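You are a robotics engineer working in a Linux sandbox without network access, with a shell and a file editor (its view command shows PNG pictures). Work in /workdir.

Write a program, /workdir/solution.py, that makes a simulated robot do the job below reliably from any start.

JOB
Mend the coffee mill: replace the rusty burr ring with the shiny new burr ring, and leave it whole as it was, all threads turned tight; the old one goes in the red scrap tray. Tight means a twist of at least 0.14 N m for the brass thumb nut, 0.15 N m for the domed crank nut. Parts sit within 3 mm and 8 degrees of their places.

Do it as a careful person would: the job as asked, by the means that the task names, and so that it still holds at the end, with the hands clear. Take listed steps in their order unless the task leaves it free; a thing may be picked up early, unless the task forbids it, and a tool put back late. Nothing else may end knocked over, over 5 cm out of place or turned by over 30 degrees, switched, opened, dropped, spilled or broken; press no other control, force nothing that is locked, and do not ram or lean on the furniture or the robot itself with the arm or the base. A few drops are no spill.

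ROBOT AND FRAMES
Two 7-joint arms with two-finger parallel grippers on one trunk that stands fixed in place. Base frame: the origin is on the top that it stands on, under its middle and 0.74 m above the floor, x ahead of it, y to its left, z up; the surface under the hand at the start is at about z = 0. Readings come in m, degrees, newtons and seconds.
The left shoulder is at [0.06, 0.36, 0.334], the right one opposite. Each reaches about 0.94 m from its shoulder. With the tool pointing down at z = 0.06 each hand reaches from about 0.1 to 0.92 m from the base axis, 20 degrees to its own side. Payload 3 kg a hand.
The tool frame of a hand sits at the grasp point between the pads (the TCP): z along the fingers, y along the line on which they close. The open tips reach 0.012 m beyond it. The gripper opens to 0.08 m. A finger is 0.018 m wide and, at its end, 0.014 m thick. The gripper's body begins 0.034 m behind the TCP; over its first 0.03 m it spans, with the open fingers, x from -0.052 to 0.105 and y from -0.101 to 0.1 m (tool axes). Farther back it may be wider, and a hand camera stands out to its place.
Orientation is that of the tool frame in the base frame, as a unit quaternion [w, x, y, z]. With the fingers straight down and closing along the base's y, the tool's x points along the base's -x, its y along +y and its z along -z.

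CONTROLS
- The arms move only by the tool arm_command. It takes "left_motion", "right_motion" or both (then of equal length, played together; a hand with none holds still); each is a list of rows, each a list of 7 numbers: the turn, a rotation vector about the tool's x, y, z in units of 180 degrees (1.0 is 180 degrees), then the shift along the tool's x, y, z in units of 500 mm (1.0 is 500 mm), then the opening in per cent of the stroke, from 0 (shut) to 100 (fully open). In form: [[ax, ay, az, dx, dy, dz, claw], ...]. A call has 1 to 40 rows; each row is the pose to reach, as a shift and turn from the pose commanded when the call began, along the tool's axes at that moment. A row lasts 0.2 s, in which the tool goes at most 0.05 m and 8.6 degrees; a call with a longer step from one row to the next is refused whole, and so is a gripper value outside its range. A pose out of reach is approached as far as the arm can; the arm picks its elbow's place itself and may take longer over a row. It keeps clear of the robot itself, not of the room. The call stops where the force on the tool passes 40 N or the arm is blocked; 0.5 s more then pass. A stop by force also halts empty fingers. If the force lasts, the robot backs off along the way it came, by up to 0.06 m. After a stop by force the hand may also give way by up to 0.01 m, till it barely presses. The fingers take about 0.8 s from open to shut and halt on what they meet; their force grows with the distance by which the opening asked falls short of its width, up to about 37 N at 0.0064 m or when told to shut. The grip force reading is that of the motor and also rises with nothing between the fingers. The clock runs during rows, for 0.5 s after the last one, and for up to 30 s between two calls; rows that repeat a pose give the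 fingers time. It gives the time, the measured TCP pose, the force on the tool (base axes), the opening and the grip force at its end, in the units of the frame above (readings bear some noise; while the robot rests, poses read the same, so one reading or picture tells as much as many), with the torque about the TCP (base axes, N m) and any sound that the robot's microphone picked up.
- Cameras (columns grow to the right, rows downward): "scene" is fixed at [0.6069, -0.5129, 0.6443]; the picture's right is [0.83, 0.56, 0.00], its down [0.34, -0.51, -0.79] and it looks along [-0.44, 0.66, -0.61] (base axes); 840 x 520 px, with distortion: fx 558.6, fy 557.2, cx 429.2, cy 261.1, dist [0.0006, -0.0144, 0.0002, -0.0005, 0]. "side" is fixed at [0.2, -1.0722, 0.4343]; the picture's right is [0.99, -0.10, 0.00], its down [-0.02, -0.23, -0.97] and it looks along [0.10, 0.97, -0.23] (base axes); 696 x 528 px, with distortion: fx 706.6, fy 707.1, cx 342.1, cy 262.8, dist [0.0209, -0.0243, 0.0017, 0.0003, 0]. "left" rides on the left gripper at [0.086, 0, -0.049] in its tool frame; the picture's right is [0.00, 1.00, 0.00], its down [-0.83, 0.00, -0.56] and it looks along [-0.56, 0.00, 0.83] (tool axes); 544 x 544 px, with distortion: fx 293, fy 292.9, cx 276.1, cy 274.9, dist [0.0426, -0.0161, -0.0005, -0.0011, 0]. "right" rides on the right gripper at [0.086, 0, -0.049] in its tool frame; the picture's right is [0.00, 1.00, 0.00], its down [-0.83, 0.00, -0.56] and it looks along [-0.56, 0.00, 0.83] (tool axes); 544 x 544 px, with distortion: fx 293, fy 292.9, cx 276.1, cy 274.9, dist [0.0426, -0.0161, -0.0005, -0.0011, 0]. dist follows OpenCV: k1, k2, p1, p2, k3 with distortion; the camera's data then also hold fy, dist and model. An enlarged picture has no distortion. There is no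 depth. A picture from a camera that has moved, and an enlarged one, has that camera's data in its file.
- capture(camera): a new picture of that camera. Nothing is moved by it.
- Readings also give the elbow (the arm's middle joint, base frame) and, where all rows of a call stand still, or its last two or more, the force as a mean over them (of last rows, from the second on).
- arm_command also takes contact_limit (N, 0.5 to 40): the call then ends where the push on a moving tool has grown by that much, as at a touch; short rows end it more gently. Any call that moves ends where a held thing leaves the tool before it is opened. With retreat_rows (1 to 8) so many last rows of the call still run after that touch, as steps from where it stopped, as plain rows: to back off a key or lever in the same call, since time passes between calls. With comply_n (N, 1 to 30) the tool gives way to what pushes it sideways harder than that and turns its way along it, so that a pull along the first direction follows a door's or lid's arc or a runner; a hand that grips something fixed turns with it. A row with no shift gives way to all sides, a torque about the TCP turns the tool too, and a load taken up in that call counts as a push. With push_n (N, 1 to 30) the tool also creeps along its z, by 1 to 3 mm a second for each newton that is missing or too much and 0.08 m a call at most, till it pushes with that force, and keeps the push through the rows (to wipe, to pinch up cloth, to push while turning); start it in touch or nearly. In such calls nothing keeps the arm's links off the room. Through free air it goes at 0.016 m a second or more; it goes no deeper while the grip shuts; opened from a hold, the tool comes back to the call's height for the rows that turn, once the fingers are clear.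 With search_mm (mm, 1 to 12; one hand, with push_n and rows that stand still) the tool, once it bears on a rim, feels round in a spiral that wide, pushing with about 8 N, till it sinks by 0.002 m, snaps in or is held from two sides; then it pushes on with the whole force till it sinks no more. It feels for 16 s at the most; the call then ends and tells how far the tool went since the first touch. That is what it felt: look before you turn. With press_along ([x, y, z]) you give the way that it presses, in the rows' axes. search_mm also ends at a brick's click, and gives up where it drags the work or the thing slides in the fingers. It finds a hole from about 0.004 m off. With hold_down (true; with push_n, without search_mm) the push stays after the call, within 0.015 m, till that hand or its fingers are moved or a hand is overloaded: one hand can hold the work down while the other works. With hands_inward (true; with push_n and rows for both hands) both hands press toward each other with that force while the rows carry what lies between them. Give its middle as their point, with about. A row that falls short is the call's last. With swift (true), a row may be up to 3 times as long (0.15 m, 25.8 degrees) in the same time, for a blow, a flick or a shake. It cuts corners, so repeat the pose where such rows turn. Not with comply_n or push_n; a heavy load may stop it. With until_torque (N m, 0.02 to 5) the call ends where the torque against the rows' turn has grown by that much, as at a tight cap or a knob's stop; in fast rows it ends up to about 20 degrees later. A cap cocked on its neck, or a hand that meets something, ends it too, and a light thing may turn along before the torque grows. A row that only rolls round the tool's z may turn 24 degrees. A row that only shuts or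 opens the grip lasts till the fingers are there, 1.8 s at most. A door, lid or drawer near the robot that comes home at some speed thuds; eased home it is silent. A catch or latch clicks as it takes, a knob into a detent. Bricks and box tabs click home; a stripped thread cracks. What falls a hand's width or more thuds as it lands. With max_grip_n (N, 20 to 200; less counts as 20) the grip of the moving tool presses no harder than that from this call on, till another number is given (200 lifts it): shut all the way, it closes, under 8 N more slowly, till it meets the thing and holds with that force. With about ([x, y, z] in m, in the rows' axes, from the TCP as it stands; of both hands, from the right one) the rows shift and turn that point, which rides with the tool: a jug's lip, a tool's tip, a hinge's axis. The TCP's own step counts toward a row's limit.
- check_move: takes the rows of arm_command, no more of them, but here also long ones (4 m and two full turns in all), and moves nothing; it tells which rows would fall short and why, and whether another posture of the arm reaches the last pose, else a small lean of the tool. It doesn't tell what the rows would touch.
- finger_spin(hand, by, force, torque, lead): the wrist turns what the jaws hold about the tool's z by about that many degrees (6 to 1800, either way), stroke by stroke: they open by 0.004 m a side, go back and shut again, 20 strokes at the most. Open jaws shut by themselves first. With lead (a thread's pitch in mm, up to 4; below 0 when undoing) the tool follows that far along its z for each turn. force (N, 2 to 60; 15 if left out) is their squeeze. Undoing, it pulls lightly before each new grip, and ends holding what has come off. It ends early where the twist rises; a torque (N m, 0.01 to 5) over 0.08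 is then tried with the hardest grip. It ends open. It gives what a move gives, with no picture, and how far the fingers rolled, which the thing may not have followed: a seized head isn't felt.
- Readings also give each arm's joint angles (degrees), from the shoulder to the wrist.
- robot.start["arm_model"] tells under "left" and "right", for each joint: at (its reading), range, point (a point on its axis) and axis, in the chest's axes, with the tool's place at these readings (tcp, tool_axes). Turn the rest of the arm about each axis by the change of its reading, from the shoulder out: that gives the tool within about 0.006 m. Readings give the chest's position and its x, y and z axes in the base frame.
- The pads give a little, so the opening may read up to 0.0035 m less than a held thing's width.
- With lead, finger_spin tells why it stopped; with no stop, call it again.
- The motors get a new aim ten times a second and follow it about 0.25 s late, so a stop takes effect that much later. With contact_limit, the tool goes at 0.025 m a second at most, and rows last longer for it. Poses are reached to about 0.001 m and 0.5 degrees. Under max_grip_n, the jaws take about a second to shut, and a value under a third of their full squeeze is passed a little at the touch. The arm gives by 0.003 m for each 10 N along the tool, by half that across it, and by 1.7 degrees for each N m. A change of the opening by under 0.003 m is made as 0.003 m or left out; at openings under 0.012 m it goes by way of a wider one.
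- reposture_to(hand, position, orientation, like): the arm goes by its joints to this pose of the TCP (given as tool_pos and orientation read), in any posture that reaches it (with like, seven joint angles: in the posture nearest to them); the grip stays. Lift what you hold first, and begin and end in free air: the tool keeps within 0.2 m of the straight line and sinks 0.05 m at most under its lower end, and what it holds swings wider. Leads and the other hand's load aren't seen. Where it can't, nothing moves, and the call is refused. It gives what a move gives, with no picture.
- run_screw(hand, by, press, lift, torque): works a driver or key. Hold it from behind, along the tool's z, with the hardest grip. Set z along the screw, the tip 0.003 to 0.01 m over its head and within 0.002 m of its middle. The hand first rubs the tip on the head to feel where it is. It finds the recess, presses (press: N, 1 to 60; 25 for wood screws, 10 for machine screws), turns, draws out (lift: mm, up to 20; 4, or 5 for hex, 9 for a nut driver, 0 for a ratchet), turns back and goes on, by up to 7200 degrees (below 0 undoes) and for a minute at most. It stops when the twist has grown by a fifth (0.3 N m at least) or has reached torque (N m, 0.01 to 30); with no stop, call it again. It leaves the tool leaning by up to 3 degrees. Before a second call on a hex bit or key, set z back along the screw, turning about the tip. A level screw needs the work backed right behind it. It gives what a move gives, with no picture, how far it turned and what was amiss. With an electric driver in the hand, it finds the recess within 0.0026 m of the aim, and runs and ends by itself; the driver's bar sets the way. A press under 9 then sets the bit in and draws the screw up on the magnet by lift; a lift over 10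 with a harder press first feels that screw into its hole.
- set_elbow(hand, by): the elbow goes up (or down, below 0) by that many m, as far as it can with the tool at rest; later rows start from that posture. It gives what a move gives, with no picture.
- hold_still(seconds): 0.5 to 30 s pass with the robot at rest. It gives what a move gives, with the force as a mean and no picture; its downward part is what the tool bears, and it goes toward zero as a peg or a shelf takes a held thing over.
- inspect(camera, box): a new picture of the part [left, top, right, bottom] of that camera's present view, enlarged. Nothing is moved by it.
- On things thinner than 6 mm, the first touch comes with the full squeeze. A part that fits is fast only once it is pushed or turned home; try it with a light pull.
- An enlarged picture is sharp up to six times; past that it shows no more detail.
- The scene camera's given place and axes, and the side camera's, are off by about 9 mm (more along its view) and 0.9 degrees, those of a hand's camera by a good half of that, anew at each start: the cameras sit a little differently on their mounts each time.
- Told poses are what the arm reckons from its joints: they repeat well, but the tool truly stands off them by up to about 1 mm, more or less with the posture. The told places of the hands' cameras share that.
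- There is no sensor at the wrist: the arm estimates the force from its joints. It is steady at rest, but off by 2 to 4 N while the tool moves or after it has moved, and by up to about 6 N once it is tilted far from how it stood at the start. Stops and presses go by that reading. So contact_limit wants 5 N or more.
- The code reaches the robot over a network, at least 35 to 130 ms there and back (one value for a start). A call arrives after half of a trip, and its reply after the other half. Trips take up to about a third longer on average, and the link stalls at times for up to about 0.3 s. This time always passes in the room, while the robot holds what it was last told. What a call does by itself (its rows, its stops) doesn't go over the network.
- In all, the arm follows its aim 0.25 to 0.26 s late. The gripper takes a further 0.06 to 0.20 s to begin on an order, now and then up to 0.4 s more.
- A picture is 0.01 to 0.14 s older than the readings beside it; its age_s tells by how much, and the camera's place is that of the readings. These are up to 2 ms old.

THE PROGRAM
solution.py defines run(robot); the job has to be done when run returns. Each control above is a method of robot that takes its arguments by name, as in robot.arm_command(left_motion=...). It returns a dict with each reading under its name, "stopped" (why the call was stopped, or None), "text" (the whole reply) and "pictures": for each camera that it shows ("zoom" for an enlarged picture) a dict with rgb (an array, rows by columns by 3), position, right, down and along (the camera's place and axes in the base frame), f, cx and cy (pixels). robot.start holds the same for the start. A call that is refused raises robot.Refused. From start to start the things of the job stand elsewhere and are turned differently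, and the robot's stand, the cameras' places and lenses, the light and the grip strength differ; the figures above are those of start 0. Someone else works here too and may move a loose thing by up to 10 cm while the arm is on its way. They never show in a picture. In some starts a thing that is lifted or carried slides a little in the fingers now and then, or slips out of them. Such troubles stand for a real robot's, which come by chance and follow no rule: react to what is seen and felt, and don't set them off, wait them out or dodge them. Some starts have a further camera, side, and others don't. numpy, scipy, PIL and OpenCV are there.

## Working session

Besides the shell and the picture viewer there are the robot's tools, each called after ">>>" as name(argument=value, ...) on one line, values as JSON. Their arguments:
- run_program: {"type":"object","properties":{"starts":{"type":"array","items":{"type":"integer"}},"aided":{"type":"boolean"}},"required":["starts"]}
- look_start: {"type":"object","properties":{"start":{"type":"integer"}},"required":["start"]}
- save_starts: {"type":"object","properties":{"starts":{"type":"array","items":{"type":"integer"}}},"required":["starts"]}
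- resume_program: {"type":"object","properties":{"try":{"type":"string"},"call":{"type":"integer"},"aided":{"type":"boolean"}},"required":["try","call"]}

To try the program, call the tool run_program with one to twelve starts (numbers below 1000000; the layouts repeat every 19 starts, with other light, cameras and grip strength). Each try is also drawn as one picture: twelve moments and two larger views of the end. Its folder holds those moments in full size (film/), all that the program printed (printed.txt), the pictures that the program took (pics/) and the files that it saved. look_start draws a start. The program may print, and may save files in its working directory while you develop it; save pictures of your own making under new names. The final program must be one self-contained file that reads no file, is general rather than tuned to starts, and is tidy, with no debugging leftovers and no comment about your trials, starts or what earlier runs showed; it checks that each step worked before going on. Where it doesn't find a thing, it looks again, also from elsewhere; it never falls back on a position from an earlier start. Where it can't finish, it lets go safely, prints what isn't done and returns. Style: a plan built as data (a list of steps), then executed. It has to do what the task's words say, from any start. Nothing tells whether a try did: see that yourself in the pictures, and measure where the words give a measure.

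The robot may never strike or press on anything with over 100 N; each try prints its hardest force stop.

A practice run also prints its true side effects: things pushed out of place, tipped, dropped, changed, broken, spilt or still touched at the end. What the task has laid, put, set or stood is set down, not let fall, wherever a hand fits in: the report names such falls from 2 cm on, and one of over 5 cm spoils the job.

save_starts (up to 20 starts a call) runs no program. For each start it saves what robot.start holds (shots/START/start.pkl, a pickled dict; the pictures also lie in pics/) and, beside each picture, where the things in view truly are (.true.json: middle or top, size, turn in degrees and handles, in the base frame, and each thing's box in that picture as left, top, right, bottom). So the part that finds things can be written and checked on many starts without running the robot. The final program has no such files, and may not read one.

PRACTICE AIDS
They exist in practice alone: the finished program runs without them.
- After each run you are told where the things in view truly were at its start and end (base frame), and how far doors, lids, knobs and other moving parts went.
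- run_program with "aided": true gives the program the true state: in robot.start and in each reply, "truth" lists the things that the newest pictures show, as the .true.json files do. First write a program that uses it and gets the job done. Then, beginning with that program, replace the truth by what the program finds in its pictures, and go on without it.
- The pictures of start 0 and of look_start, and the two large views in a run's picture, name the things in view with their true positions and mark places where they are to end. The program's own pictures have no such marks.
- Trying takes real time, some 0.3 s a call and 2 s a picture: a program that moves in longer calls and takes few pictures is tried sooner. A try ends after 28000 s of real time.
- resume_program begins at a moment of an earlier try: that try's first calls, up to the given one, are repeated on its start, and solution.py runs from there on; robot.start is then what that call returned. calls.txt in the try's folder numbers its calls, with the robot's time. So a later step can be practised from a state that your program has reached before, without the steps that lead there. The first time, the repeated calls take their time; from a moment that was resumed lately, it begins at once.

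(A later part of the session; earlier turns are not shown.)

```bash
cd /workdir; sed -n 700,741p runs/046_start50/log.txt | grep -v "^ *T " | cut -c1-420; sed -n 249,291p runs/046_start53/log.txt | grep -v "^ *T " | cut -c1-200
```

```text
    #476 t963.3 Rarm5 p[0.4257, -0.5588, 0.2603] F[2.1, 0.3, 2.3] Tz-0.05 w0.0208 g33.5 J[-16, -17, -12, 149, -5, 49, -25]  
    #477 t966.8 Rrep0 p[0.18, 0.1822, 0.2603] F[0.1, 0.5, 1.0] Tz-0.05 w0.0208 g34.4 J[69, 6, 9, 123, -1, 51, -100]  
    #478 t967.6 Rarm1 p[0.1805, 0.1821, 0.2604] F[0.2, 0.3, 0.9] Tz-0.06 w0.0208 g33.9 J[69, 6, 9, 123, -1, 51, -100]  
  CHECK right hand would fall short: row 5 (row 5: the arm would meet the robot's body; short by 0.0 m and 61.0 degrees; another posture of the arm reaches the last pose)
  travel  merit 0.53 to (0.1802,0.1818,0.2600|-61.3,180.0) end (0.1135,0.1686,0.1140|167.5,180.0) q[ 78.   6.  -1. 122.   0.  52. -41.]
    #480 t970.8 Rrep0 p[0.1804, 0.1814, 0.2597] F[0.0, 1.0, 0.9] Tz-0.04 w0.0208 g33.9 J[70, 6, 8, 122, -1, 52, -41]  
    #481 t971.5 Rarm1 p[0.1805, 0.1814, 0.2596] F[-0.2, 0.6, 0.5] Tz-0.06 w0.0208 g34.2 J[70, 6, 8, 122, -1, 52, -40]  
    #483 t972.5 Rarm2 p[0.1804, 0.1814, 0.2596] F[-0.3, 0.6, 0.4] Tz-0.06 w0.0208 g33.7 J[70, 6, 8, 122, -1, 52, -40]  
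    #485 t974.0 Rarm4 p[0.1806, 0.1817, 0.2598] F[-0.2, -0.3, 0.0] Tz-0.01 w0.0208 g33.7 J[79, 6, -1, 122, 0, 52, 18]  
  =best_match coffee mill (0.1801,0.1817,0.0000|-33.8,0.0) ([484, 486], 0.65) was (0.1802,0.1818,0.0000|-33.8,0.0)
  =check_load  second thumb nut  inside [ 0.3  0.  -0.3][ 0. -0. -0.] seen [ 1.3  0.3 -1.5][0.  0.8 0.1] ([487], 0.86)
    #488 t976.2 Rarm3 p[0.1133, 0.1685, 0.2002] F[0.6, 0.5, 0.6] Tz0.02 w0.0208 g33.7 J[82, 8, 2, 130, -1, 42, 26]  
    #489 t977.6 Rarm4 p[0.1136, 0.1688, 0.126] F[0.3, 0.1, 1.5] Tz-0.02 w0.0208 g34.5 J[81, 16, 3, 131, -2, 32, 27]  
    #490 t980.0 Rarm9 p[0.1137, 0.169, 0.1143] F[2.1, 0.6, 4.4] Tz-0.02 w0.0208 g33.8 J[81, 18, 3, 131, -2, 31, 27]  
  =lower  err [0.2 0.2 0.1] F[2.1 0.6 4.4] second thumb nut
    #491 t980.9 Rarm1 p[0.1135, 0.1689, 0.1129] F[1.9, 1.5, 0.4] Tz0.0 w0.0298 g0.0 J[81, 18, 3, 131, -2, 31, 27]  
  screw_down second thumb nut 
    #492 t981.7 Rarm1 p[0.1137, 0.1687, 0.1143] F[1.7, 1.2, -0.1] Tz-0.06 w0.0298 g0.0 J[81, 18, 3, 131, -2, 31, 27]  
    #493 t991.7 Rarm34 p[0.1137, 0.1682, 0.114] F[-0.9, 0.9, 0.9] Tz-0.14 w0.021 g33.9 J[87, 18, -3, 131, 2, 31, 59]  right hand out of reach, approached as far as the arm can: row 32 (row 32: the arm would meet the robot's body; short by 0.0 m and 12.0 degrees) | right 
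PRINT screw on the second thumb nut: the right arm was stopped: out of reach
  recover  
    #494 t993.0 Rarm1 p[0.1137, 0.1682, 0.1139] F[-0.9, 1.2, 0.9] Tz-0.12 w0.03 g0.1 J[87, 18, -3, 131, 2, 31, 59]  
    #495 t994.8 Rarm6 p[0.1134, 0.1682, 0.1345] F[1.7, 0.4, 0.7] Tz-0.18 w0.03 g0.0 J[87, 15, -3, 131, 1, 34, 60]  
    #496 t995.8 Rarm2 p[0.1134, 0.1688, 0.2007] F[0.2, -0.8, 0.2] Tz-0.11 w0.03 g0.2 J[86, 8, -2, 130, 0, 42, 60]  
    #497 t996.9 Rarm3 p[0.1799, 0.1817, 0.2596] F[0.5, 0.4, -0.2] Tz-0.07 w0.03 g0.1 J[82, 6, -4, 122, 1, 52, 53]  
  find coffee mill 
  travel  merit 1.94 to (0.2392,0.1921,0.4600|-170.0,158.0) end (0.2392,0.1921,0.4600|-170.0,158.0) q[62. 12.  4. 84. 17. 97. 56.]
    #498 t998.6 Rarm5 p[0.179, 0.1812, 0.4401] F[1.8, 1.4, 0.1] Tz-0.03 w0.03 g0.0 J[80, -2, -2, 104, 0, 77, 54]  
    #499 t1000.0 Rrep0 p[0.2394, 0.1917, 0.4601] F[-2.0, 0.5, 0.3] Tz0.06 w0.03 g0.0 J[61, 12, 6, 84, 17, 97, 56]  
    #500 t1000.8 Rarm1 p[0.2392, 0.1918, 0.4599] F[-2.1, 0.6, 0.2] Tz0.06 w0.03 g0.0 J[61, 12, 6, 84, 17, 97, 56]  
    #502 t1002.3 Rarm1 p[0.2392, 0.1918, 0.4599] F[-2.0, 0.6, 0.2] Tz0.06 w0.0796 g0.0 J[61, 12, 6, 84, 17, 97, 56]  
  =best_match coffee mill (0.1796,0.1815,0.0000|-33.6,0.0) ([503], 0.85) was (0.1801,0.1817,0.0000|-33.8,0.0)
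STEP lay_aside second thumb nut call 166 t372.5
  =ease_if_turned  0 1.16
  take_off second thumb nut 
  travel  merit 1.16 to (0.1656,0.1837,0.2600|-119.6,180.0) end (0.1656,0.1837,0.2600|-84.6,180.0) q[ 75.   6.   4. 123.  -0.  52.  19.]
    #167 t377.6 Rarm5 p[0.2678, 0.0139, 0.2601] F[0.0, 0.8, -1.8] Tz-0.06 w0.0348 g0.1 J[57, -15, 4, 147, 1, 48, -30]  
    #168 t379.6 Rrep0 p[0.1654, 0.1844, 0.2598] F[0.2, -1.3, -0.1] Tz0.02 w0.0348 g0.1 J[68, 6, 11, 122, -1, 52, 19]  
    #169 t380.5 Rarm1 p[0.1661, 0.1838, 0.26] F[-1.2, 0.3, -0.1] Tz0.02 w0.0348 g0.1 J[68, 6, 11, 122, -1, 52, 19]  
  CHECK right hand would fall short: row 5 (row 5: the arm would meet the robot's body; short by 0.0 m and 61.0 degrees; another posture of the arm reaches the last pose)
  travel  merit 1.15 to (0.1656,0.1837,0.2600|-59.6,180.0) end (0.1656,0.1837,0.2600|95.4,180.0) q[ 80.   6.  -1. 123.   0.  52. -41.]
    #171 t384.5 Rrep0 p[0.1651, 0.1835, 0.2597] F[-0.4, -1.4, 0.3] Tz-0.17 w0.0348 g0.0 J[73, 6, 7, 123, -1, 52, -41]  
    #172 t385.3 Rarm1 p[0.1652, 0.1835, 0.2598] F[-0.4, -1.5, 0.3] Tz-0.16 w0.0348 g0.0 J[73, 6, 7, 123, -1, 52, -41]  
  CHECK right hand would fall short: row 5 (row 5: the arm would meet the robot's body; short by 0.0 m and 63.0 degrees; another posture of the arm reaches the last pose)
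  travel  merit 1.13 to (0.1656,0.1837,0.2600|60.4,180.0) end (0.1656,0.1837,0.2600|95.4,180.0) q[  71.    6.    8.  123.   -1.   52. -161.]
    #174 t388.6 Rarm5 p[0.1655, 0.1832, 0.4402] F[-0.6, -0.3, 0.3] Tz-0.07 w0.0348 g0.1 J[71, -2, 8, 105, 0, 77, -42]  
    #175 t392.3 Rrep0 p[0.1659, 0.1835, 0.44] F[-0.3, 1.6, -0.2] Tz-0.11 w0.0348 g0.1 J[69, -2, 10, 105, 0, 77, -162]  
    #176 t393.9 Rarm5 p[0.1658, 0.1838, 0.2602] F[-1.6, 1.4, 0.6] Tz-0.04 w0.0348 g0.1 J[68, 6, 11, 123, -2, 52, -160]  
  CHECK right hand would fall short: row 5 (row 5: the arm would meet the robot's body; short by 0.0 m and 63.0 degrees; another posture of the arm reaches the last pose)
  travel  merit 0.95 to (0.1656,0.1837,0.2600|60.4,180.0) end (0.1656,0.1837,0.2600|71.7,180.0) q[  80.    6.   -1.  123.    0.   52. -161.]
    #178 t396.7 Rrep0 p[0.1649, 0.1836, 0.26] F[-0.5, 0.7, -0.6] Tz-0.01 w0.0348 g0.0 J[76, 6, 3, 123, -1, 52, -161]  
    #179 t397.5 Rarm1 p[0.1653, 0.1836, 0.2601] F[-0.5, 0.8, -0.6] Tz-0.01 w0.0348 g0.0 J[76, 6, 3, 123, -1, 52, -161]  
  CHECK right hand would fall short: row 5 (row 5: the arm would meet the robot's body; short by 0.0 m and 40.0 degrees; another posture of the arm reaches the last pose)
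  travel  merit 0.93 to (0.1656,0.1837,0.2600|-119.6,180.0) end (0.1656,0.1837,0.2600|-108.3,180.0) q[ 75.   6.   4. 123.  -0.  52.  19.]
    #181 t400.8 Rarm5 p[0.1651, 0.1833, 0.4402] F[0.3, 0.3, -1.2] Tz-0.1 w0.0348 g0.1 J[74, -2, 5, 105, 0, 77, -161]  
    #182 t405.9 Rrep0 p[0.1657, 0.1836, 0.4396] F[-1.8, -0.2, -1.2] Tz-0.06 w0.0348 g0.0 J[67, -2, 11, 105, 0, 77, 18]  
    #183 t407.5 Rarm5 p[0.1654, 0.184, 0.26] F[-0.1, -0.3, 0.8] Tz-0.04 w0.0348 g0.1 J[74, 6, 5, 123, 0, 52, 19]  
  CHECK right hand would fall short: row 5 (row 5: the arm would meet the robot's body; short by 0.0 m and 38.0 degrees; another posture of the arm reaches the last pose)
  travel  merit 0.93 to (0.1656,0.1837,0.2600|-59.6,180.0) end (0.1656,0.1837,0.2600|71.7,180.0) q[ 80.   6.  -1. 123.   0.  52. -41.]
    #185 t411.5 Rrep0 p[0.1657, 0.1836, 0.26] F[-0.1, -0.4, -0.2] Tz-0.13 w0.0348 g0.0 J[78, 6, 1, 123, 0, 52, -42]  
    #186 t412.3 Rarm1 p[0.1655, 0.1836, 0.2598] F[-0.2, -0.5, -0.3] Tz-0.12 w0.0348 g0.1 J[78, 6, 1, 123, 0, 52, -41]  
  CHECK right hand would fall short: row 5 (row 5: the arm would meet the robot's body; short by 0.0 m and 40.0 degrees; another posture of the arm reaches the last pose)
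  travel  merit 0.88 to (0.1656,0.1837,0.2600|-95.8,180.0) end (0.1656,0.1837,0.2600|-84.6,180.0) q[ 82.   6.  -3. 123.   0.  52.  -5.]
    #188 t415.7 Rrep0 p[0.1654, 0.1837, 0.2598] F[0.1, -0.6, -2.2] Tz-0.03 w0.0348 g0.0 J[79, 6, 0, 123, 0, 52, -5]  
    #189 t416.5 Rarm1 p[0.1656, 0.1837, 0.2597] F[0.2, -0.6, -2.3] Tz-0.05 w0.0348 g0.1 J[79, 6, 0, 123, 0, 52, -5]  
  CHECK right hand would fall short: row 5 (row 5: the arm would meet the robot's body; short by 0.0 m and 61.0 degrees; another posture of the arm reaches the last pose)
  travel  merit 0.88 to (0.1656,0.1837,0.2600|-179.6,180.0) end (0.1656,0.1837,0.2600|-84.6,180.0) q[ 80.   6.  -1. 123.   0.  52.  79.]
    #191 t419.7 Rarm5 p[0.1663, 0.1829, 0.4404] F[-1.1, 0.4, -0.5] Tz-0.12 w0.0348 g0.1 J[77, -2, 2, 105, 0, 77, -5]  
    #192 t422.5 Rrep0 p[0.1663, 0.184, 0.4402] F[0.3, 0.2, -0.6] Tz-0.01 w0.0348 g0.0 J[73, -2, 6, 104, 0, 77, 78]  
    #193 t424.2 Rarm5 p[0.166, 0.1837, 0.2604] F[0.0, 0.1, -0.4] Tz-0.1 w0.0348 g0.1 J[80, 6, -1, 123, 0, 52, 78]  
  CHECK right hand would fall short: row 4 (row 4: the arm would meet the robot's body; short by 0.0 m and 61.0 degrees; another posture of the arm reaches the last pose)
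PRINT take off the second thumb nut: the hand finds no way there
  recover  
    #195 t425.4 Rarm1 p[0.1655, 0.1834, 0.2599] F[-0.1, 0.3, 0.0] Tz-0.03 w0.0438 g0.1 J[80, 6, -1, 123, 0, 52, 79]  
    #196 t427.3 Rarm6 p[0.1659, 0.1834, 0.2801] F[-0.2, 0.0, -0.6] Tz-0.07 w0.0438 g0.0 J[80, 4, -1, 121, 0, 54, 78]  
```

```bash
cd /workdir; sed -n 541,604p runs/046_start53/log.txt | sed -E 's/; the commanded.*//; s/ (tray|leaf|new|rusty|thumb|dome|crank)\[\(\[[^]]*\][^]]*\]([^]]*\]\))?//g; s/ J\[[^]]*\]//' | cut -c1-170;  sed -n 846,920p runs/046_start50/log.txt | sed -E 's/; the commanded.*//; s/ (tray|leaf|new|rusty|thumb|dome|hopper)\[\(\[[^]]*\][^]]*\]([^]]*\]\))?//g; s/ J\[[^]]*\]//' | cut -c1-170 | tail -48
```

```text
STEP refit hopper call 365 t757.5
  =ease_of_taking hopper 24 grips 1.98 0
  pick_up hopper 
  travel  merit 1.98 to (0.4842,-0.4049,0.2600|0.5,180.0) end (0.4842,-0.4049,0.2600|-59.5,180.0) q[  -8.  -15.    2.  147.    1.   48. -187.]
    #366 t765.8 Rrep0 p[0.4843, -0.4046, 0.2603] F[0.0, 1.9, -1.3] Tz-0.15 w0.0518 g0.0  
    #367 t766.7 Rarm1 p[0.4843, -0.4046, 0.2604] F[0.2, 1.8, -1.2] Tz-0.16 w0.0518 g0.1  
    #369 t768.0 Rarm1 p[0.4843, -0.4046, 0.2604] F[0.2, 1.8, -1.2] Tz-0.16 w0.0798 g0.0  
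    #370 t769.6 Rarm5 p[0.4839, -0.4048, 0.115] F[-0.9, -0.8, -0.5] Tz-0.09 w0.0798 g0.0  
    #372 t771.3 Rarm4 p[0.4845, -0.4053, 0.1148] F[0.2, -0.7, 0.3] Tz-0.11 w0.0798 g0.0  
  =best_match hopper (0.4848,-0.4047,0.0000|-91.2,0.0) ([371, 373], 0.61) was (0.4842,-0.4049,0.0000|-89.5,0.0)
    #374 t772.7 Rarm1 p[0.4854, -0.4047, 0.1145] F[0.6, -0.1, -1.2] Tz-0.08 w0.0798 g0.0  
    #375 t773.5 Rarm1 p[0.4854, -0.4047, 0.1146] F[0.6, -0.1, -1.2] Tz-0.08 w0.0798 g0.1  
    #376 t776.8 Rarm13 p[0.4852, -0.4051, 0.0549] F[0.2, 1.0, -0.1] Tz0.01 w0.0798 g0.0  
    #377 t778.5 Rarm1 p[0.485, -0.4051, 0.0549] F[-0.2, 1.2, -0.7] Tz-0.02 w0.0638 g36.1  
  =check_load  hopper fresh inside [-0.3  0.  -0.1][-0.  0. -0.] seen [-0.7 -0.2  0.5][-0.   0.   0.3] ([378], 0.56)
    #379 t781.7 Rarm3 p[0.4843, -0.4049, 0.0847] F[-0.8, 0.8, -3.4] Tz-0.13 w0.0638 g35.9  
        T hopper[([0.484, -0.404, 0.058], -91.0, 0)]
  insert hopper 
  travel  merit 2.00 to (0.1646,0.1810,0.2600|-52.8,180.0) end (0.1646,0.1810,0.1450|-112.8,180.0) q[ 79.   5.   0. 123.  -0.  52. -48.]
    #380 t782.6 Rarm1 p[0.4844, -0.4041, 0.1146] F[-0.1, 0.3, -1.9] Tz-0.05 w0.0638 g35.9  
        T hopper[([0.484, -0.403, 0.088], -90.0, 0)]
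    #381 t784.0 Rarm4 p[0.4841, -0.4049, 0.2604] F[0.3, -0.7, -2.2] Tz-0.12 w0.0638 g36.3  
        T hopper[([0.484, -0.404, 0.233], -91.0, 0)]
    #382 t787.2 Rrep0 p[0.1639, 0.1807, 0.2599] F[0.9, 0.0, -2.3] Tz-0.02 w0.0638 g36.1  
        T hopper[([0.163, 0.182, 0.233], -82.0, 0)]
    #383 t788.0 Rarm1 p[0.1643, 0.1805, 0.26] F[0.9, 0.0, -2.4] Tz-0.02 w0.0638 g36.1  
        T hopper[([0.164, 0.182, 0.233], -82.0, 0)]
    #385 t789.2 Rarm2 p[0.1643, 0.1805, 0.2599] F[1.0, 0.0, -2.4] Tz-0.01 w0.0638 g35.9  
    #387 t790.8 Rarm4 p[0.1647, 0.1808, 0.2602] F[-0.2, 0.8, -1.7] Tz-0.06 w0.0638 g35.8  
        T hopper[([0.165, 0.182, 0.233], -142.0, 0)]
        T hopper[([0.165, 0.182, 0.232], -142.0, 0)]
  =best_match coffee mill (0.1648,0.1806,0.0000|172.4,0.0) ([386, 388], 0.84) was (0.1646,0.1810,0.0000|172.2,0.0)
        T hopper[([0.165, 0.182, 0.233], -142.0, 0)]
  =check_load  hopper  inside [-0.3  0.  -0. ][0. 0. 0.] seen [-0.7 -0.2  0.5][-0.  -0.   0.1] ([389], 0.57)
    #390 t793.8 Rarm1 p[0.1647, 0.18, 0.2447] F[-0.9, -0.2, -2.2] Tz0.01 w0.0638 g35.5  
        T hopper[([0.165, 0.181, 0.218], -142.0, 0)]
    #391 t794.6 Rarm1 p[0.1647, 0.1803, 0.2338] F[-0.3, 0.0, -1.6] Tz-0.03 w0.0638 g36.0  
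        T hopper[([0.165, 0.181, 0.207], -142.0, 0)]
    #392 t803.3 Rarm40 p[0.1645, 0.1801, 0.1649] F[0.1, -1.4, 5.7] Tz-0.1 w0.0635 g35.2  
        T hopper[([0.165, 0.181, 0.135], -139.0, 0)]
    #393 t804.6 Rarm11 p[0.1645, 0.1802, 0.1649] F[0.7, 0.1, -2.5] Tz-0.06 w0.0635 g35.0 stopped in row 4 (right hand): the force on the tool changed by as much as was as
    #394 t806.2 Rarm13 p[0.1644, 0.1804, 0.1649] F[-0.5, 0.2, -3.1] Tz-0.05 w0.0635 g35.4 stopped in row 5 (right hand): the force on the tool changed by as much as was a
  =lower  err [-0.3  0.1 19.9] F[-0.5  0.2 -3.1] hopper
    #395 t807.8 Rarm5 p[0.1644, 0.1805, 0.1651] F[-0.4, 0.2, -3.1] Tz-0.05 w0.0635 g35.2  
        T hopper[([0.165, 0.182, 0.135], -139.0, 0)]
  =check_load  hopper  inside [-0.5  0.   2.9][ 0.  0. -0.] seen [-0.9 -0.2  3.5][ 0.  -0.4 -3.7] ([396], 0.63)
  feel_in  
    #397 t816.8 Rarm3 p[0.1627, 0.1785, 0.1655] F[2.1, 4.9, -3.1] Tz0.02 w0.0635 g35.2 stopped in row 3 (right hand): it sank and bears again, or is held from two sides
        T hopper[([0.163, 0.18, 0.136], -138.0, 0)]
    #398 t818.4 Rarm5 p[0.1627, 0.1786, 0.1655] F[2.1, 4.8, -2.8] Tz0.02 w0.0635 g35.1  
  =check_load  hopper  inside [-0.4  0.   2.6][ 0.  0. -0.] seen [-0.8 -0.2  3.2][ 0.1 -0.2 -4. ] ([399], 0.61)
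  feel_in  
    #400 t827.5 Rarm3 p[0.1622, 0.18, 0.1643] F[2.0, 0.0, -2.4] Tz-0.07 w0.0635 g34.7 stopped in row 3 (right hand): it sank and bears again, or is held from two sides
        T hopper[([0.163, 0.181, 0.135], -138.0, 1)]
    #401 t829.1 Rarm5 p[0.162, 0.1804, 0.1644] F[2.2, -0.2, -3.2] Tz-0.05 w0.0635 g34.9  
  =check_load  hopper  inside [-0.7  0.   2.6][ 0.  0. -0.] seen [-1.1 -0.2  3.2][ 0.1  0.5 -4.4] ([402], 0.6)
  feel_in  
    #403 t839.1 Rarm3 p[0.1631, 0.1788, 0.1647] F[0.9, 2.1, -2.7] Tz-0.05 w0.0635 g35.0 stopped in row 3 (right hand): it sank and bears again, or is held from two sides
        T hopper[([0.163, 0.18, 0.135], -138.0, 0)]
    #404 t840.8 Rarm5 p[0.1631, 0.1788, 0.1647] F[1.1, 2.0, -2.6] Tz-0.05 w0.0635 g35.1  
  =check_load  hopper  inside [-0.7 -0.   2.5][-0.  0. -0.] seen [-1.2 -0.2  3. ][ 0.   0.2 -4.8] ([405], 0.6)
    #406 t848.8 Rarm27 p[0.1629, 0.1776, 0.2437] F[-0.8, -1.2, -2.4] Tz-0.02 w0.0635 g35.1  
        T hopper[([0.163, 0.179, 0.215], -138.0, 0)]
PRINT fit the hopper: the hopper does not go home
        T crank[([0.383, 0.252, 0.049], 54.0, 0)]
  insert crank 
  travel  merit 1.92 to (0.1770,0.1810,0.2600|25.8,180.0) end (0.1770,0.1810,0.1610|85.8,180.0) q[  80.    6.   -2.  123.    0.   52. -128.]
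    #604 t1212.3 Rarm1 p[0.3586, 0.2204, 0.0734] F[1.0, 0.8, 0.3] Tz-0.01 w0.0196 g34.4  
        T crank[([0.382, 0.253, 0.078], 54.0, 0)]
    #605 t1213.9 Rarm5 p[0.3585, 0.2201, 0.2597] F[0.5, 0.4, -0.3] Tz-0.03 w0.0196 g34.6  
        T crank[([0.382, 0.252, 0.264], 54.0, 0)]
    #606 t1215.5 Rarm5 p[0.3582, 0.2203, 0.4396] F[0.9, -0.7, -2.2] Tz-0.08 w0.0196 g34.4  
        T crank[([0.382, 0.253, 0.444], 54.0, 0)]
    #607 t1219.1 Rrep0 p[0.177, 0.1811, 0.4403] F[0.4, 1.8, 0.4] Tz-0.04 w0.0196 g33.9  
        T crank[([0.138, 0.174, 0.445], -170.0, 0)]
    #608 t1220.6 Rarm5 p[0.1773, 0.1811, 0.2603] F[-0.5, 0.1, -1.0] Tz0.01 w0.0196 g33.9  
        T crank[([0.137, 0.174, 0.261], -170.0, 5)]
    #610 t1221.7 Rarm2 p[0.1773, 0.1808, 0.2603] F[-0.6, 0.1, -1.1] Tz0.02 w0.0196 g33.9  
    #612 t1223.1 Rarm4 p[0.1768, 0.1812, 0.26] F[0.5, 2.4, 0.0] Tz-0.06 w0.0196 g34.2  
        T crank[([0.163, 0.143, 0.261], -110.0, 4)]
  =best_match coffee mill (0.1778,0.1813,0.0000|-107.7,0.0) ([611, 613], 0.33) was (0.1770,0.1810,0.0000|-109.2,0.0)
  =best_match coffee mill (0.1778,0.1813,0.0000|-103.1,0.0) ([611, 613], 0.37) was (0.1770,0.1810,0.0000|-109.2,0.0)
        T crank[([0.163, 0.143, 0.261], -110.0, 5)]
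  =check_load  crank  inside [-0.1 -0.  -0.1][ 0.   2.6 -0. ] seen [-1.2  0.2 -0.4][0.1 5.6 0.6] ([614], 0.72)
    #615 t1229.2 Rarm2 p[0.1776, 0.1813, 0.2032] F[-0.4, 1.1, 1.0] Tz0.0 w0.0196 g34.0  
        T crank[([0.168, 0.142, 0.206], -104.0, 2)]
    #616 t1230.0 Rarm1 p[0.1777, 0.1814, 0.1932] F[0.1, 0.4, -0.1] Tz0.08 w0.0196 g34.0  
        T crank[([0.168, 0.142, 0.196], -104.0, 2)]
    #617 t1233.2 Rarm20 p[0.1774, 0.1813, 0.1752] F[-2.4, -0.6, 1.0] Tz0.05 w0.0196 g34.1 stopped in row 14 (right hand): the force on the tool changed by as much as was 
        T crank[([0.168, 0.142, 0.178], -104.0, 2)]
    #618 t1234.8 Rarm10 p[0.1773, 0.181, 0.1749] F[-1.7, -0.6, 0.6] Tz0.01 w0.0196 g33.4 stopped in row 5 (right hand): the force on the tool changed by as much as was as
  =lower  err [-0.5 -0.3 14. ] F[-1.7 -0.6  0.6] crank
    #619 t1236.3 Rarm5 p[0.1773, 0.181, 0.1749] F[-1.6, -0.7, 0.2] Tz0.02 w0.0196 g33.9  
        T crank[([0.168, 0.141, 0.178], -104.0, 2)]
  =check_load  crank  inside [ 0.  -0.  -0.1][ 0.   2.6 -0. ] seen [-1.1  0.2 -0.4][0.1 5.6 0.6] ([620], 0.66)
  feel_in  
    #621 t1242.6 Rarm3 p[0.1779, 0.1792, 0.1751] F[-0.3, 3.0, -0.7] Tz-0.06 w0.0196 g34.0 stopped in row 3 (right hand): it sank and bears again, or is held from two side
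        T crank[([0.169, 0.139, 0.176], -103.0, 5)], 45.0, 0)]
    #622 t1244.2 Rarm5 p[0.1779, 0.1791, 0.1751] F[-0.1, 2.9, -0.8] Tz-0.06 w0.0196 g34.2  
  =check_load  crank  inside [-0.1 -0.  -0.1][ 0.   2.6 -0. ] seen [-1.2  0.2 -0.3][0.  7.8 0.5] ([623], 0.65)
  feel_in  
    #624 t1251.0 Rarm3 p[0.1778, 0.1791, 0.1752] F[0.4, 3.3, -1.1] Tz-0.1 w0.0196 g33.5 stopped in row 3 (right hand): it sank and bears again, or is held from two sides
        T crank[([0.17, 0.139, 0.175], -102.0, 6)]
    #625 t1252.6 Rarm5 p[0.178, 0.1791, 0.1752] F[1.0, 3.4, -1.1] Tz-0.09 w0.0196 g33.8  
  =check_load  crank  inside [ 0.  -0.  -0.2][ 0.   2.6 -0. ] seen [-1.1  0.2 -0.4][-0.1  8.2  0.5] ([626], 0.64)
  feel_in  
    #627 t1261.5 Rarm3 p[0.1778, 0.18, 0.1675] F[-1.1, 0.7, 0.4] Tz0.07 w0.0196 g33.8 stopped in row 3 (right hand): it sank and bears again, or is held from two sides
        T crank[([0.173, 0.139, 0.168], -97.0, 5)]
    #628 t1263.1 Rarm5 p[0.1778, 0.18, 0.1675] F[-0.7, 0.7, 0.3] Tz0.06 w0.0196 g33.9  
  =check_load  crank  inside [ 0.   0.  -0.2][ 0.   2.6 -0. ] seen [-1.1  0.2 -0.4][-0.2  8.3  0.4] ([629], 0.61)
    #630 t1267.3 Rarm12 p[0.1773, 0.18, 0.2024] F[0.5, 0.8, 0.1] Tz-0.14 w0.0196 g34.0  
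        T crank[([0.172, 0.139, 0.203], -97.0, 6)]
```

```bash
cd /workdir; grep -B26 -A12 "PRINT fit the new" runs/046_start6/log.txt | sed -E 's/; the commanded.*//; s/ (tray|leaf|rusty|thumb|dome|crank|hopper)\[\(\[[^]]*\][^]]*\]([^]]*\]\))?//g; s/ J\[[^]]*\]//' | cut -c1-170;  grep -B34 -A3 "PRINT screw on" runs/046_start6/log.txt | sed -E 's/; the commanded.*//; s/ (tray|leaf|new|rusty|dome|hopper)\[\(\[[^]]*\][^]]*\]//g' | cut -c1-200; grep -n " T box\|STEP" runs/046_start6/log.txt | cut -c1-70
```

```text
  find new burr ring 
  hunt new burr ring 
  travel  merit 1.91 to (0.3998,-0.4236,0.2600|-120.0,180.0) end (0.5638,-0.3797,0.2600|-30.0,180.0) q[-11. -31.  -0. 160.  -0.  51. -71.]
    #305 t642.6 Rarm2 p[0.4594, -0.3201, 0.0764] F[-1.7, 0.5, -1.3] Tz0.11 w0.0578 g0.2  
    #306 t644.3 Rarm5 p[0.4594, -0.3198, 0.2602] F[-1.8, 0.8, -0.8] Tz0.03 w0.0578 g0.0  
    #307 t645.9 Rrep0 p[0.4, -0.424, 0.2601] F[-1.5, 0.3, -0.6] Tz0.15 w0.0578 g0.0  
    #308 t646.7 Rarm1 p[0.4003, -0.4238, 0.26] F[-1.5, 0.3, -0.5] Tz0.15 w0.0578 g0.0  
    #310 t648.0 Rarm1 p[0.4003, -0.4238, 0.26] F[-1.4, 0.3, -0.5] Tz0.15 w0.0799 g0.0  
    #311 t649.0 Rarm2 p[0.4003, -0.4238, 0.26] F[-1.4, 0.3, -0.6] Tz0.15 w0.0799 g0.0  
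    #313 t652.4 Rarm13 p[0.5639, -0.3795, 0.2602] F[-3.2, -0.1, -1.9] Tz0.13 w0.0799 g0.1  
  =locate new burr ring at [ 0.46 -0.32  0.  ] (0.4607,-0.3201,0.0000|89.0,0.0) mid [ 0.4607 -0.3201  0.011 ] ([312, 314], np.float64(0.49)) 7s
  =ease_of_taking new burr ring 3 grips 1.74 0
  pick_up new burr ring 
  travel  merit 1.74 to (0.4606,-0.3261,0.2600|89.0,135.0) end (0.4606,-0.3261,0.2600|89.0,135.0) q[-11. -13.  -1. 148.  49.  66.  49.]
    #315 t660.8 Rarm2 p[0.5636, -0.3798, 0.3201] F[-1.6, -1.3, -1.8] Tz0.14 w0.0799 g0.1  
    #316 t666.5 Rrep0 p[0.4608, -0.3259, 0.3199] F[-1.4, -0.6, 0.2] Tz0.08 w0.0799 g0.1  
    #317 t667.5 Rarm2 p[0.4606, -0.3256, 0.2597] F[-1.0, -0.8, 0.8] Tz0.16 w0.0799 g0.0  
    #319 t669.0 Rarm1 p[0.4605, -0.3256, 0.2599] F[-1.0, -0.9, 0.7] Tz0.17 w0.0541 g0.0  
    #320 t670.8 Rarm6 p[0.4604, -0.3263, 0.0842] F[-1.8, -0.6, -0.5] Tz0.0 w0.0541 g0.1  
  =best_match new burr ring (0.4596,-0.3204,0.0000|89.7,0.0) ([321], 0.73) was (0.4607,-0.3201,0.0000|89.0,0.0)
  =locate new burr ring at [ 0.461 -0.32   0.011] (0.4596,-0.3204,0.0000|-90.3,0.0) mid [ 0.4596 -0.3204  0.011 ] ([321], np.float64(0.7)) 1s
    #322 t673.4 Rarm1 p[0.4597, -0.3256, 0.0844] F[-1.5, 0.2, 0.0] Tz-0.04 w0.0541 g0.0  
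    #323 t674.2 Rarm1 p[0.4597, -0.3256, 0.0843] F[-1.5, 0.2, 0.0] Tz-0.03 w0.0541 g0.0  
    #324 t677.4 Rarm13 p[0.4594, -0.3264, 0.0235] F[-1.4, -0.7, 1.9] Tz-0.07 w0.0541 g0.1  
        T new[([0.391, -0.321, 0.011], -90.0, 0)]
    #325 t678.8 Rarm1 p[0.4594, -0.3264, 0.0235] F[-1.3, -0.6, 1.9] Tz-0.07 w0.0 g28.7  
PRINT fit the new burr ring: the fingers missed the new burr ring
  recover  
    #326 t680.4 Rarm5 p[0.4593, -0.3263, 0.044] F[-2.0, -0.5, -0.9] Tz-0.05 w0.0 g29.2  
    #327 t681.4 Rarm2 p[0.4593, -0.3263, 0.0843] F[-1.1, -1.3, -1.0] Tz0.12 w0.0 g29.1  
    #328 t683.0 Rarm5 p[0.4587, -0.3262, 0.2602] F[-0.8, -1.2, -1.7] Tz0.09 w0.0 g29.2  
  find crank 
  travel  merit 1.73 to (0.5450,-0.3231,0.4600|-110.0,158.0) end (0.5450,-0.3231,0.4600|-110.0,158.0) q[ 12.  -7.   0. 107. -18.  92. -56.]
    #329 t686.5 Rrep0 p[0.5455, -0.3229, 0.4595] F[-2.1, -0.1, -2.2] Tz0.09 w0.0 g29.7  
    #330 t687.4 Rarm1 p[0.5454, -0.3229, 0.4595] F[-2.1, -0.1, -2.1] Tz0.09 w0.0 g29.0  
    #332 t689.1 Rarm1 p[0.5454, -0.3229, 0.4594] F[-2.1, -0.1, -2.2] Tz0.09 w0.0799 g0.1  
  =best_match crank (0.5247,-0.3794,0.0000|60.2,0.0) ([333], 0.84) was (0.5245,-0.3795,0.0000|60.4,0.0)
  find hopper 
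  travel  merit 1.99 to (0.5184,-0.2028,0.4600|-170.0,158.0) end (0.5184,-0.2028,0.4600|-170.0,158.0) q[ 17.   1.   1.  96.   3. 105.   8.]
  =best_match coffee mill (0.2753,0.1739,0.0000|-85.6,0.0) ([506, 508], 0.65) was (0.2754,0.1740,0.0000|-85.6,0.0)
  =check_load  second thumb nut  inside [ 0.2  0.  -0.2][ 0.  0. -0.] seen [ 0.5 -0.2 -1.1][-0.   0.9  0.2] ([509], 0.81)
    #510 t1024.5 Rarm3 p[0.2237, 0.2186, 0.1999] F[-0.8, -1.4, -0.5] Tz0.06 w0.0211 g39.8 J[70, 18, 5, 115, -2, 47, -111]  
        T thumb[([0.326, 0.129, 0.103], -165.0, 0), ([0.224, 0.218, 0.194], -111.0, 0)]
    #511 t1025.9 Rarm4 p[0.2232, 0.2183, 0.1263] F[-0.6, -0.1, -0.6] Tz0.08 w0.0211 g40.5 J[71, 26, 3, 116, -2, 38, -111]  
        T thumb[([0.326, 0.129, 0.103], -165.0, 0), ([0.223, 0.217, 0.121], -111.0, 0)]
    #512 t1028.0 Rarm9 p[0.2231, 0.2183, 0.1194] F[-1.9, -0.4, 0.5] Tz0.19 w0.0211 g40.1 J[71, 26, 3, 116, -2, 38, -111] stopped in row 8 (right hand): the force on the tool changed by as much as was 
        T thumb[([0.326, 0.129, 0.103], -165.0, 0), ([0.223, 0.217, 0.114], -111.0, 0)]
    #513 t1029.8 Rarm5 p[0.2226, 0.2177, 0.1141] F[-1.6, 0.5, 1.2] Tz0.13 w0.0211 g40.3 J[71, 27, 3, 116, -3, 37, -111] stopped in row 5 (right hand): the force on the tool changed by as much as was a
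        T thumb[([0.326, 0.129, 0.103], -165.0, 0), ([0.222, 0.217, 0.109], -111.0, 0)]
  =lower  err [-0.9 -0.4 -0.2] F[-1.6  0.5  1.2] second thumb nut
    #514 t1031.3 Rarm1 p[0.2226, 0.2177, 0.114] F[-1.3, 0.2, 0.5] Tz0.12 w0.0303 g0.1 J[71, 27, 3, 116, -3, 37, -111]  
  screw_down second thumb nut 
    #515 t1032.1 Rarm1 p[0.224, 0.2179, 0.1143] F[-1.6, 0.2, 0.4] Tz0.12 w0.0303 g0.1 J[71, 27, 3, 116, -3, 37, -111]  
    #516 t1040.9 Rarm30 p[0.2224, 0.2172, 0.1139] F[-3.6, -3.5, 0.1] Tz0.17 w0.0207 g40.3 J[86, 27, -12, 116, 9, 37, -24]  
        T box[([0.274, 0.173, 0.087], -86.0, 0)] thumb[([0.326, 0.129, 0.103], -165.0, 0), ([0.222, 0.217, 0.108], -38.0, 0)]
    #517 t1051.4 Rarm33 p[0.2225, 0.2175, 0.1136] F[-3.6, -3.4, -1.4] Tz0.15 w0.0211 g40.6 J[86, 27, -12, 116, 9, 37, -24]  
        T box[([0.274, 0.174, 0.087], -86.0, 0)] thumb[([0.326, 0.129, 0.103], -166.0, 0), ([0.223, 0.218, 0.107], 37.0, 0)]
    #518 t1061.8 Rarm33 p[0.2221, 0.2171, 0.1146] F[-5.3, -5.9, 0.8] Tz0.28 w0.0207 g39.9 J[85, 27, -11, 116, 8, 38, -23]  
        T box[([0.274, 0.173, 0.087], -86.0, 0)] thumb[([0.325, 0.129, 0.103], -165.0, 0), ([0.222, 0.217, 0.107], 107.0, 0)]
    #519 t1072.4 Rarm33 p[0.222, 0.218, 0.1136] F[-6.5, -1.4, -1.0] Tz0.07 w0.0211 g40.1 J[84, 27, -10, 116, 7, 37, -22]  
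        T box[([0.273, 0.174, 0.087], -86.0, 0)] thumb[([0.325, 0.129, 0.103], -166.0, 0), ([0.222, 0.218, 0.106], -178.0, 0)]
    #520 t1082.7 Rarm33 p[0.2217, 0.2172, 0.1143] F[-6.6, -4.4, 0.8] Tz0.15 w0.0207 g40.1 J[83, 27, -9, 116, 7, 37, -22]  
        T thumb[([0.324, 0.129, 0.103], -166.0, 0), ([0.221, 0.218, 0.105], -107.0, 0)]
    #521 t1092.7 Rarm33 p[0.2209, 0.2179, 0.1143] F[-7.4, -2.6, 1.0] Tz0.14 w0.0207 g40.5 J[82, 27, -7, 116, 6, 38, -21]  
        T box[([0.271, 0.175, 0.087], -87.0, 0)] thumb[([0.322, 0.13, 0.103], -167.0, 0), ([0.221, 0.22, 0.104], -42.0, 0)]
    #522 t1103.3 Rarm33 p[0.2205, 0.2196, 0.1146] F[-7.3, 4.5, -1.0] Tz0.09 w0.0207 g40.2 J[81, 27, -6, 116, 5, 37, -21]  
        T box[([0.27, 0.177, 0.087], -88.0, 0)] thumb[([0.319, 0.13, 0.103], -168.0, 0), ([0.22, 0.223, 0.103], 46.0, 0)]
    #523 t1110.8 Rarm22 p[0.2205, 0.2186, 0.1155] F[-7.4, 0.0, 2.4] Tz0.23 w0.0207 g40.1 J[80, 27, -6, 116, 5, 37, -21]  
        T box[([0.269, 0.176, 0.087], -89.0, 0)] thumb[([0.318, 0.129, 0.103], -169.0, 0), ([0.22, 0.223, 0.103], -130.0, 0)]
    #524 t1116.1 Rarm17 p[0.2231, 0.217, 0.1145] F[-4.2, -5.1, 1.8] Tz0.29 w0.0204 g39.6 J[69, 27, 5, 116, -4, 37, -67]  
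        T box[([0.268, 0.174, 0.087], -87.0, 0)] thumb[([0.318, 0.128, 0.103], -167.0, 0), ([0.217, 0.22, 0.103], -142.0, 0)]
    #525 t1121.9 Rarm15 p[0.2272, 0.2165, 0.114] F[-0.4, -0.9, -1.4] Tz0.13 w0.0 g27.9 J[69, 27, 5, 116, -4, 38, -67] stopped in row 15 (right hand): the held thing left the tool
        T box[([0.26, 0.179, 0.087], -89.0, 0)] thumb[([0.309, 0.132, 0.103], -169.0, 0), ([0.211, 0.227, 0.103], -144.0, 0)]
PRINT screw on the second thumb nut: the right arm was stopped: stopped in row 15 (right hand): the held thing left the tool
  recover  
    #526 t1123.7 Rarm6 p[0.2273, 0.2162, 0.1343] F[-1.5, -0.6, -2.3] Tz0.18 w0.0 g27.7 J[68, 25, 6, 116, -4, 40, -67]  
    #527 t1124.7 Rarm2 p[0.227, 0.2158, 0.2007] F[-0.9, -0.3, -0.8] Tz0.22 w0.0 g27.3 J[67, 18, 7, 115, -3, 48, -67]  
1:STEP survey  call 0 t0
3:        T box[([0.272, 0.172, 0.087], -85.0, 0)] new[([0.055, 0.222,
52:STEP lay_aside domed nut call 39 t48.4
110:STEP lay_aside crank call 75 t150.2
150:STEP lay_aside first thumb nut call 102 t188.2
171:        T box[([0.272, 0.171, 0.087], -85.0, 0)] hopper[([0.272, 0
213:STEP lay_aside second thumb nut call 140 t316.3
231:        T box[([0.272, 0.172, 0.087], -85.0, 0)] hopper[([0.272, 0
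237:        T box[([0.272, 0.173, 0.087], -85.0, 0)] hopper[([0.272, 0
239:        T box[([0.271, 0.173, 0.087], -85.0, 0)] thumb[([0.387, -0
243:        T box[([0.271, 0.173, 0.087], -84.0, 0)] hopper[([0.271, 0
245:        T box[([0.271, 0.174, 0.087], -84.0, 0)] hopper[([0.271, 0
251:        T box[([0.271, 0.173, 0.087], -84.0, 0)] hopper[([0.271, 0
276:STEP lay_aside hopper call 178 t444.8
314:STEP scrap rusty burr ring call 205 t485.0
357:STEP refit new burr ring call 235 t523.8
518:STEP refit new burr ring call 353 t702.7
563:STEP refit hopper call 383 t745.2
613:STEP refit first thumb nut call 419 t800.2
671:        T box[([0.272, 0.173, 0.087], -84.0, 0)] new[([0.272, 0.17
675:        T box[([0.272, 0.172, 0.087], -85.0, 0)] new[([0.272, 0.17
677:        T box[([0.272, 0.173, 0.087], -85.0, 0)] new[([0.273, 0.17
679:        T box[([0.273, 0.172, 0.087], -85.0, 0)] new[([0.273, 0.17
681:        T box[([0.273, 0.172, 0.087], -86.0, 0)] thumb[([0.324, 0.
683:        T box[([0.273, 0.172, 0.087], -85.0, 0)] hopper[([0.273, 0
685:        T box[([0.273, 0.173, 0.087], -85.0, 0)] new[([0.273, 0.17
696:        T box[([0.274, 0.173, 0.087], -85.0, 0)] thumb[([0.326, 0.
716:STEP refit second thumb nut call 485 t993.5
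762:        T box[([0.274, 0.173, 0.087], -86.0, 0)] thumb[([0.326, 0.
764:        T box[([0.274, 0.174, 0.087], -86.0, 0)] new[([0.274, 0.17
766:        T box[([0.274, 0.173, 0.087], -86.0, 0)] new[([0.274, 0.17
768:        T box[([0.273, 0.174, 0.087], -86.0, 0)] new[([0.273, 0.17
772:        T box[([0.271, 0.175, 0.087], -87.0, 0)] new[([0.271, 0.17
774:        T box[([0.27, 0.177, 0.087], -88.0, 0)] new[([0.269, 0.176
776:        T box[([0.269, 0.176, 0.087], -89.0, 0)] new[([0.269, 0.17
778:        T box[([0.268, 0.174, 0.087], -87.0, 0)] new[([0.267, 0.17
780:        T box[([0.26, 0.179, 0.087], -89.0, 0)] new[([0.259, 0.18,
802:STEP refit second thumb nut call 543 t1138.2
815:        T box[([0.26, 0.18, 0.087], -89.0, 0)]
840:STEP turn_back  call 574 t1199.0
841:STEP refit crank call 574 t1199.0
897:STEP refit domed nut call 613 t1247.4
977:STEP square_up crank call 667 t1383.6
999:STEP refit domed nut call 687 t1411.3
1016:        T box[([0.26, 0.18, 0.087], -90.0, 0)] hopper[([0.261, 0.
1021:        T box[([0.26, 0.18, 0.087], -89.0, 0)] crank[([0.261, 0.1
1028:        T box[([0.26, 0.18, 0.087], -90.0, 0)] crank[([0.258, 0.1
1038:STEP square_up crank call 718 t1471.0
1060:STEP scrap rusty burr ring call 738 t1496.6
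```

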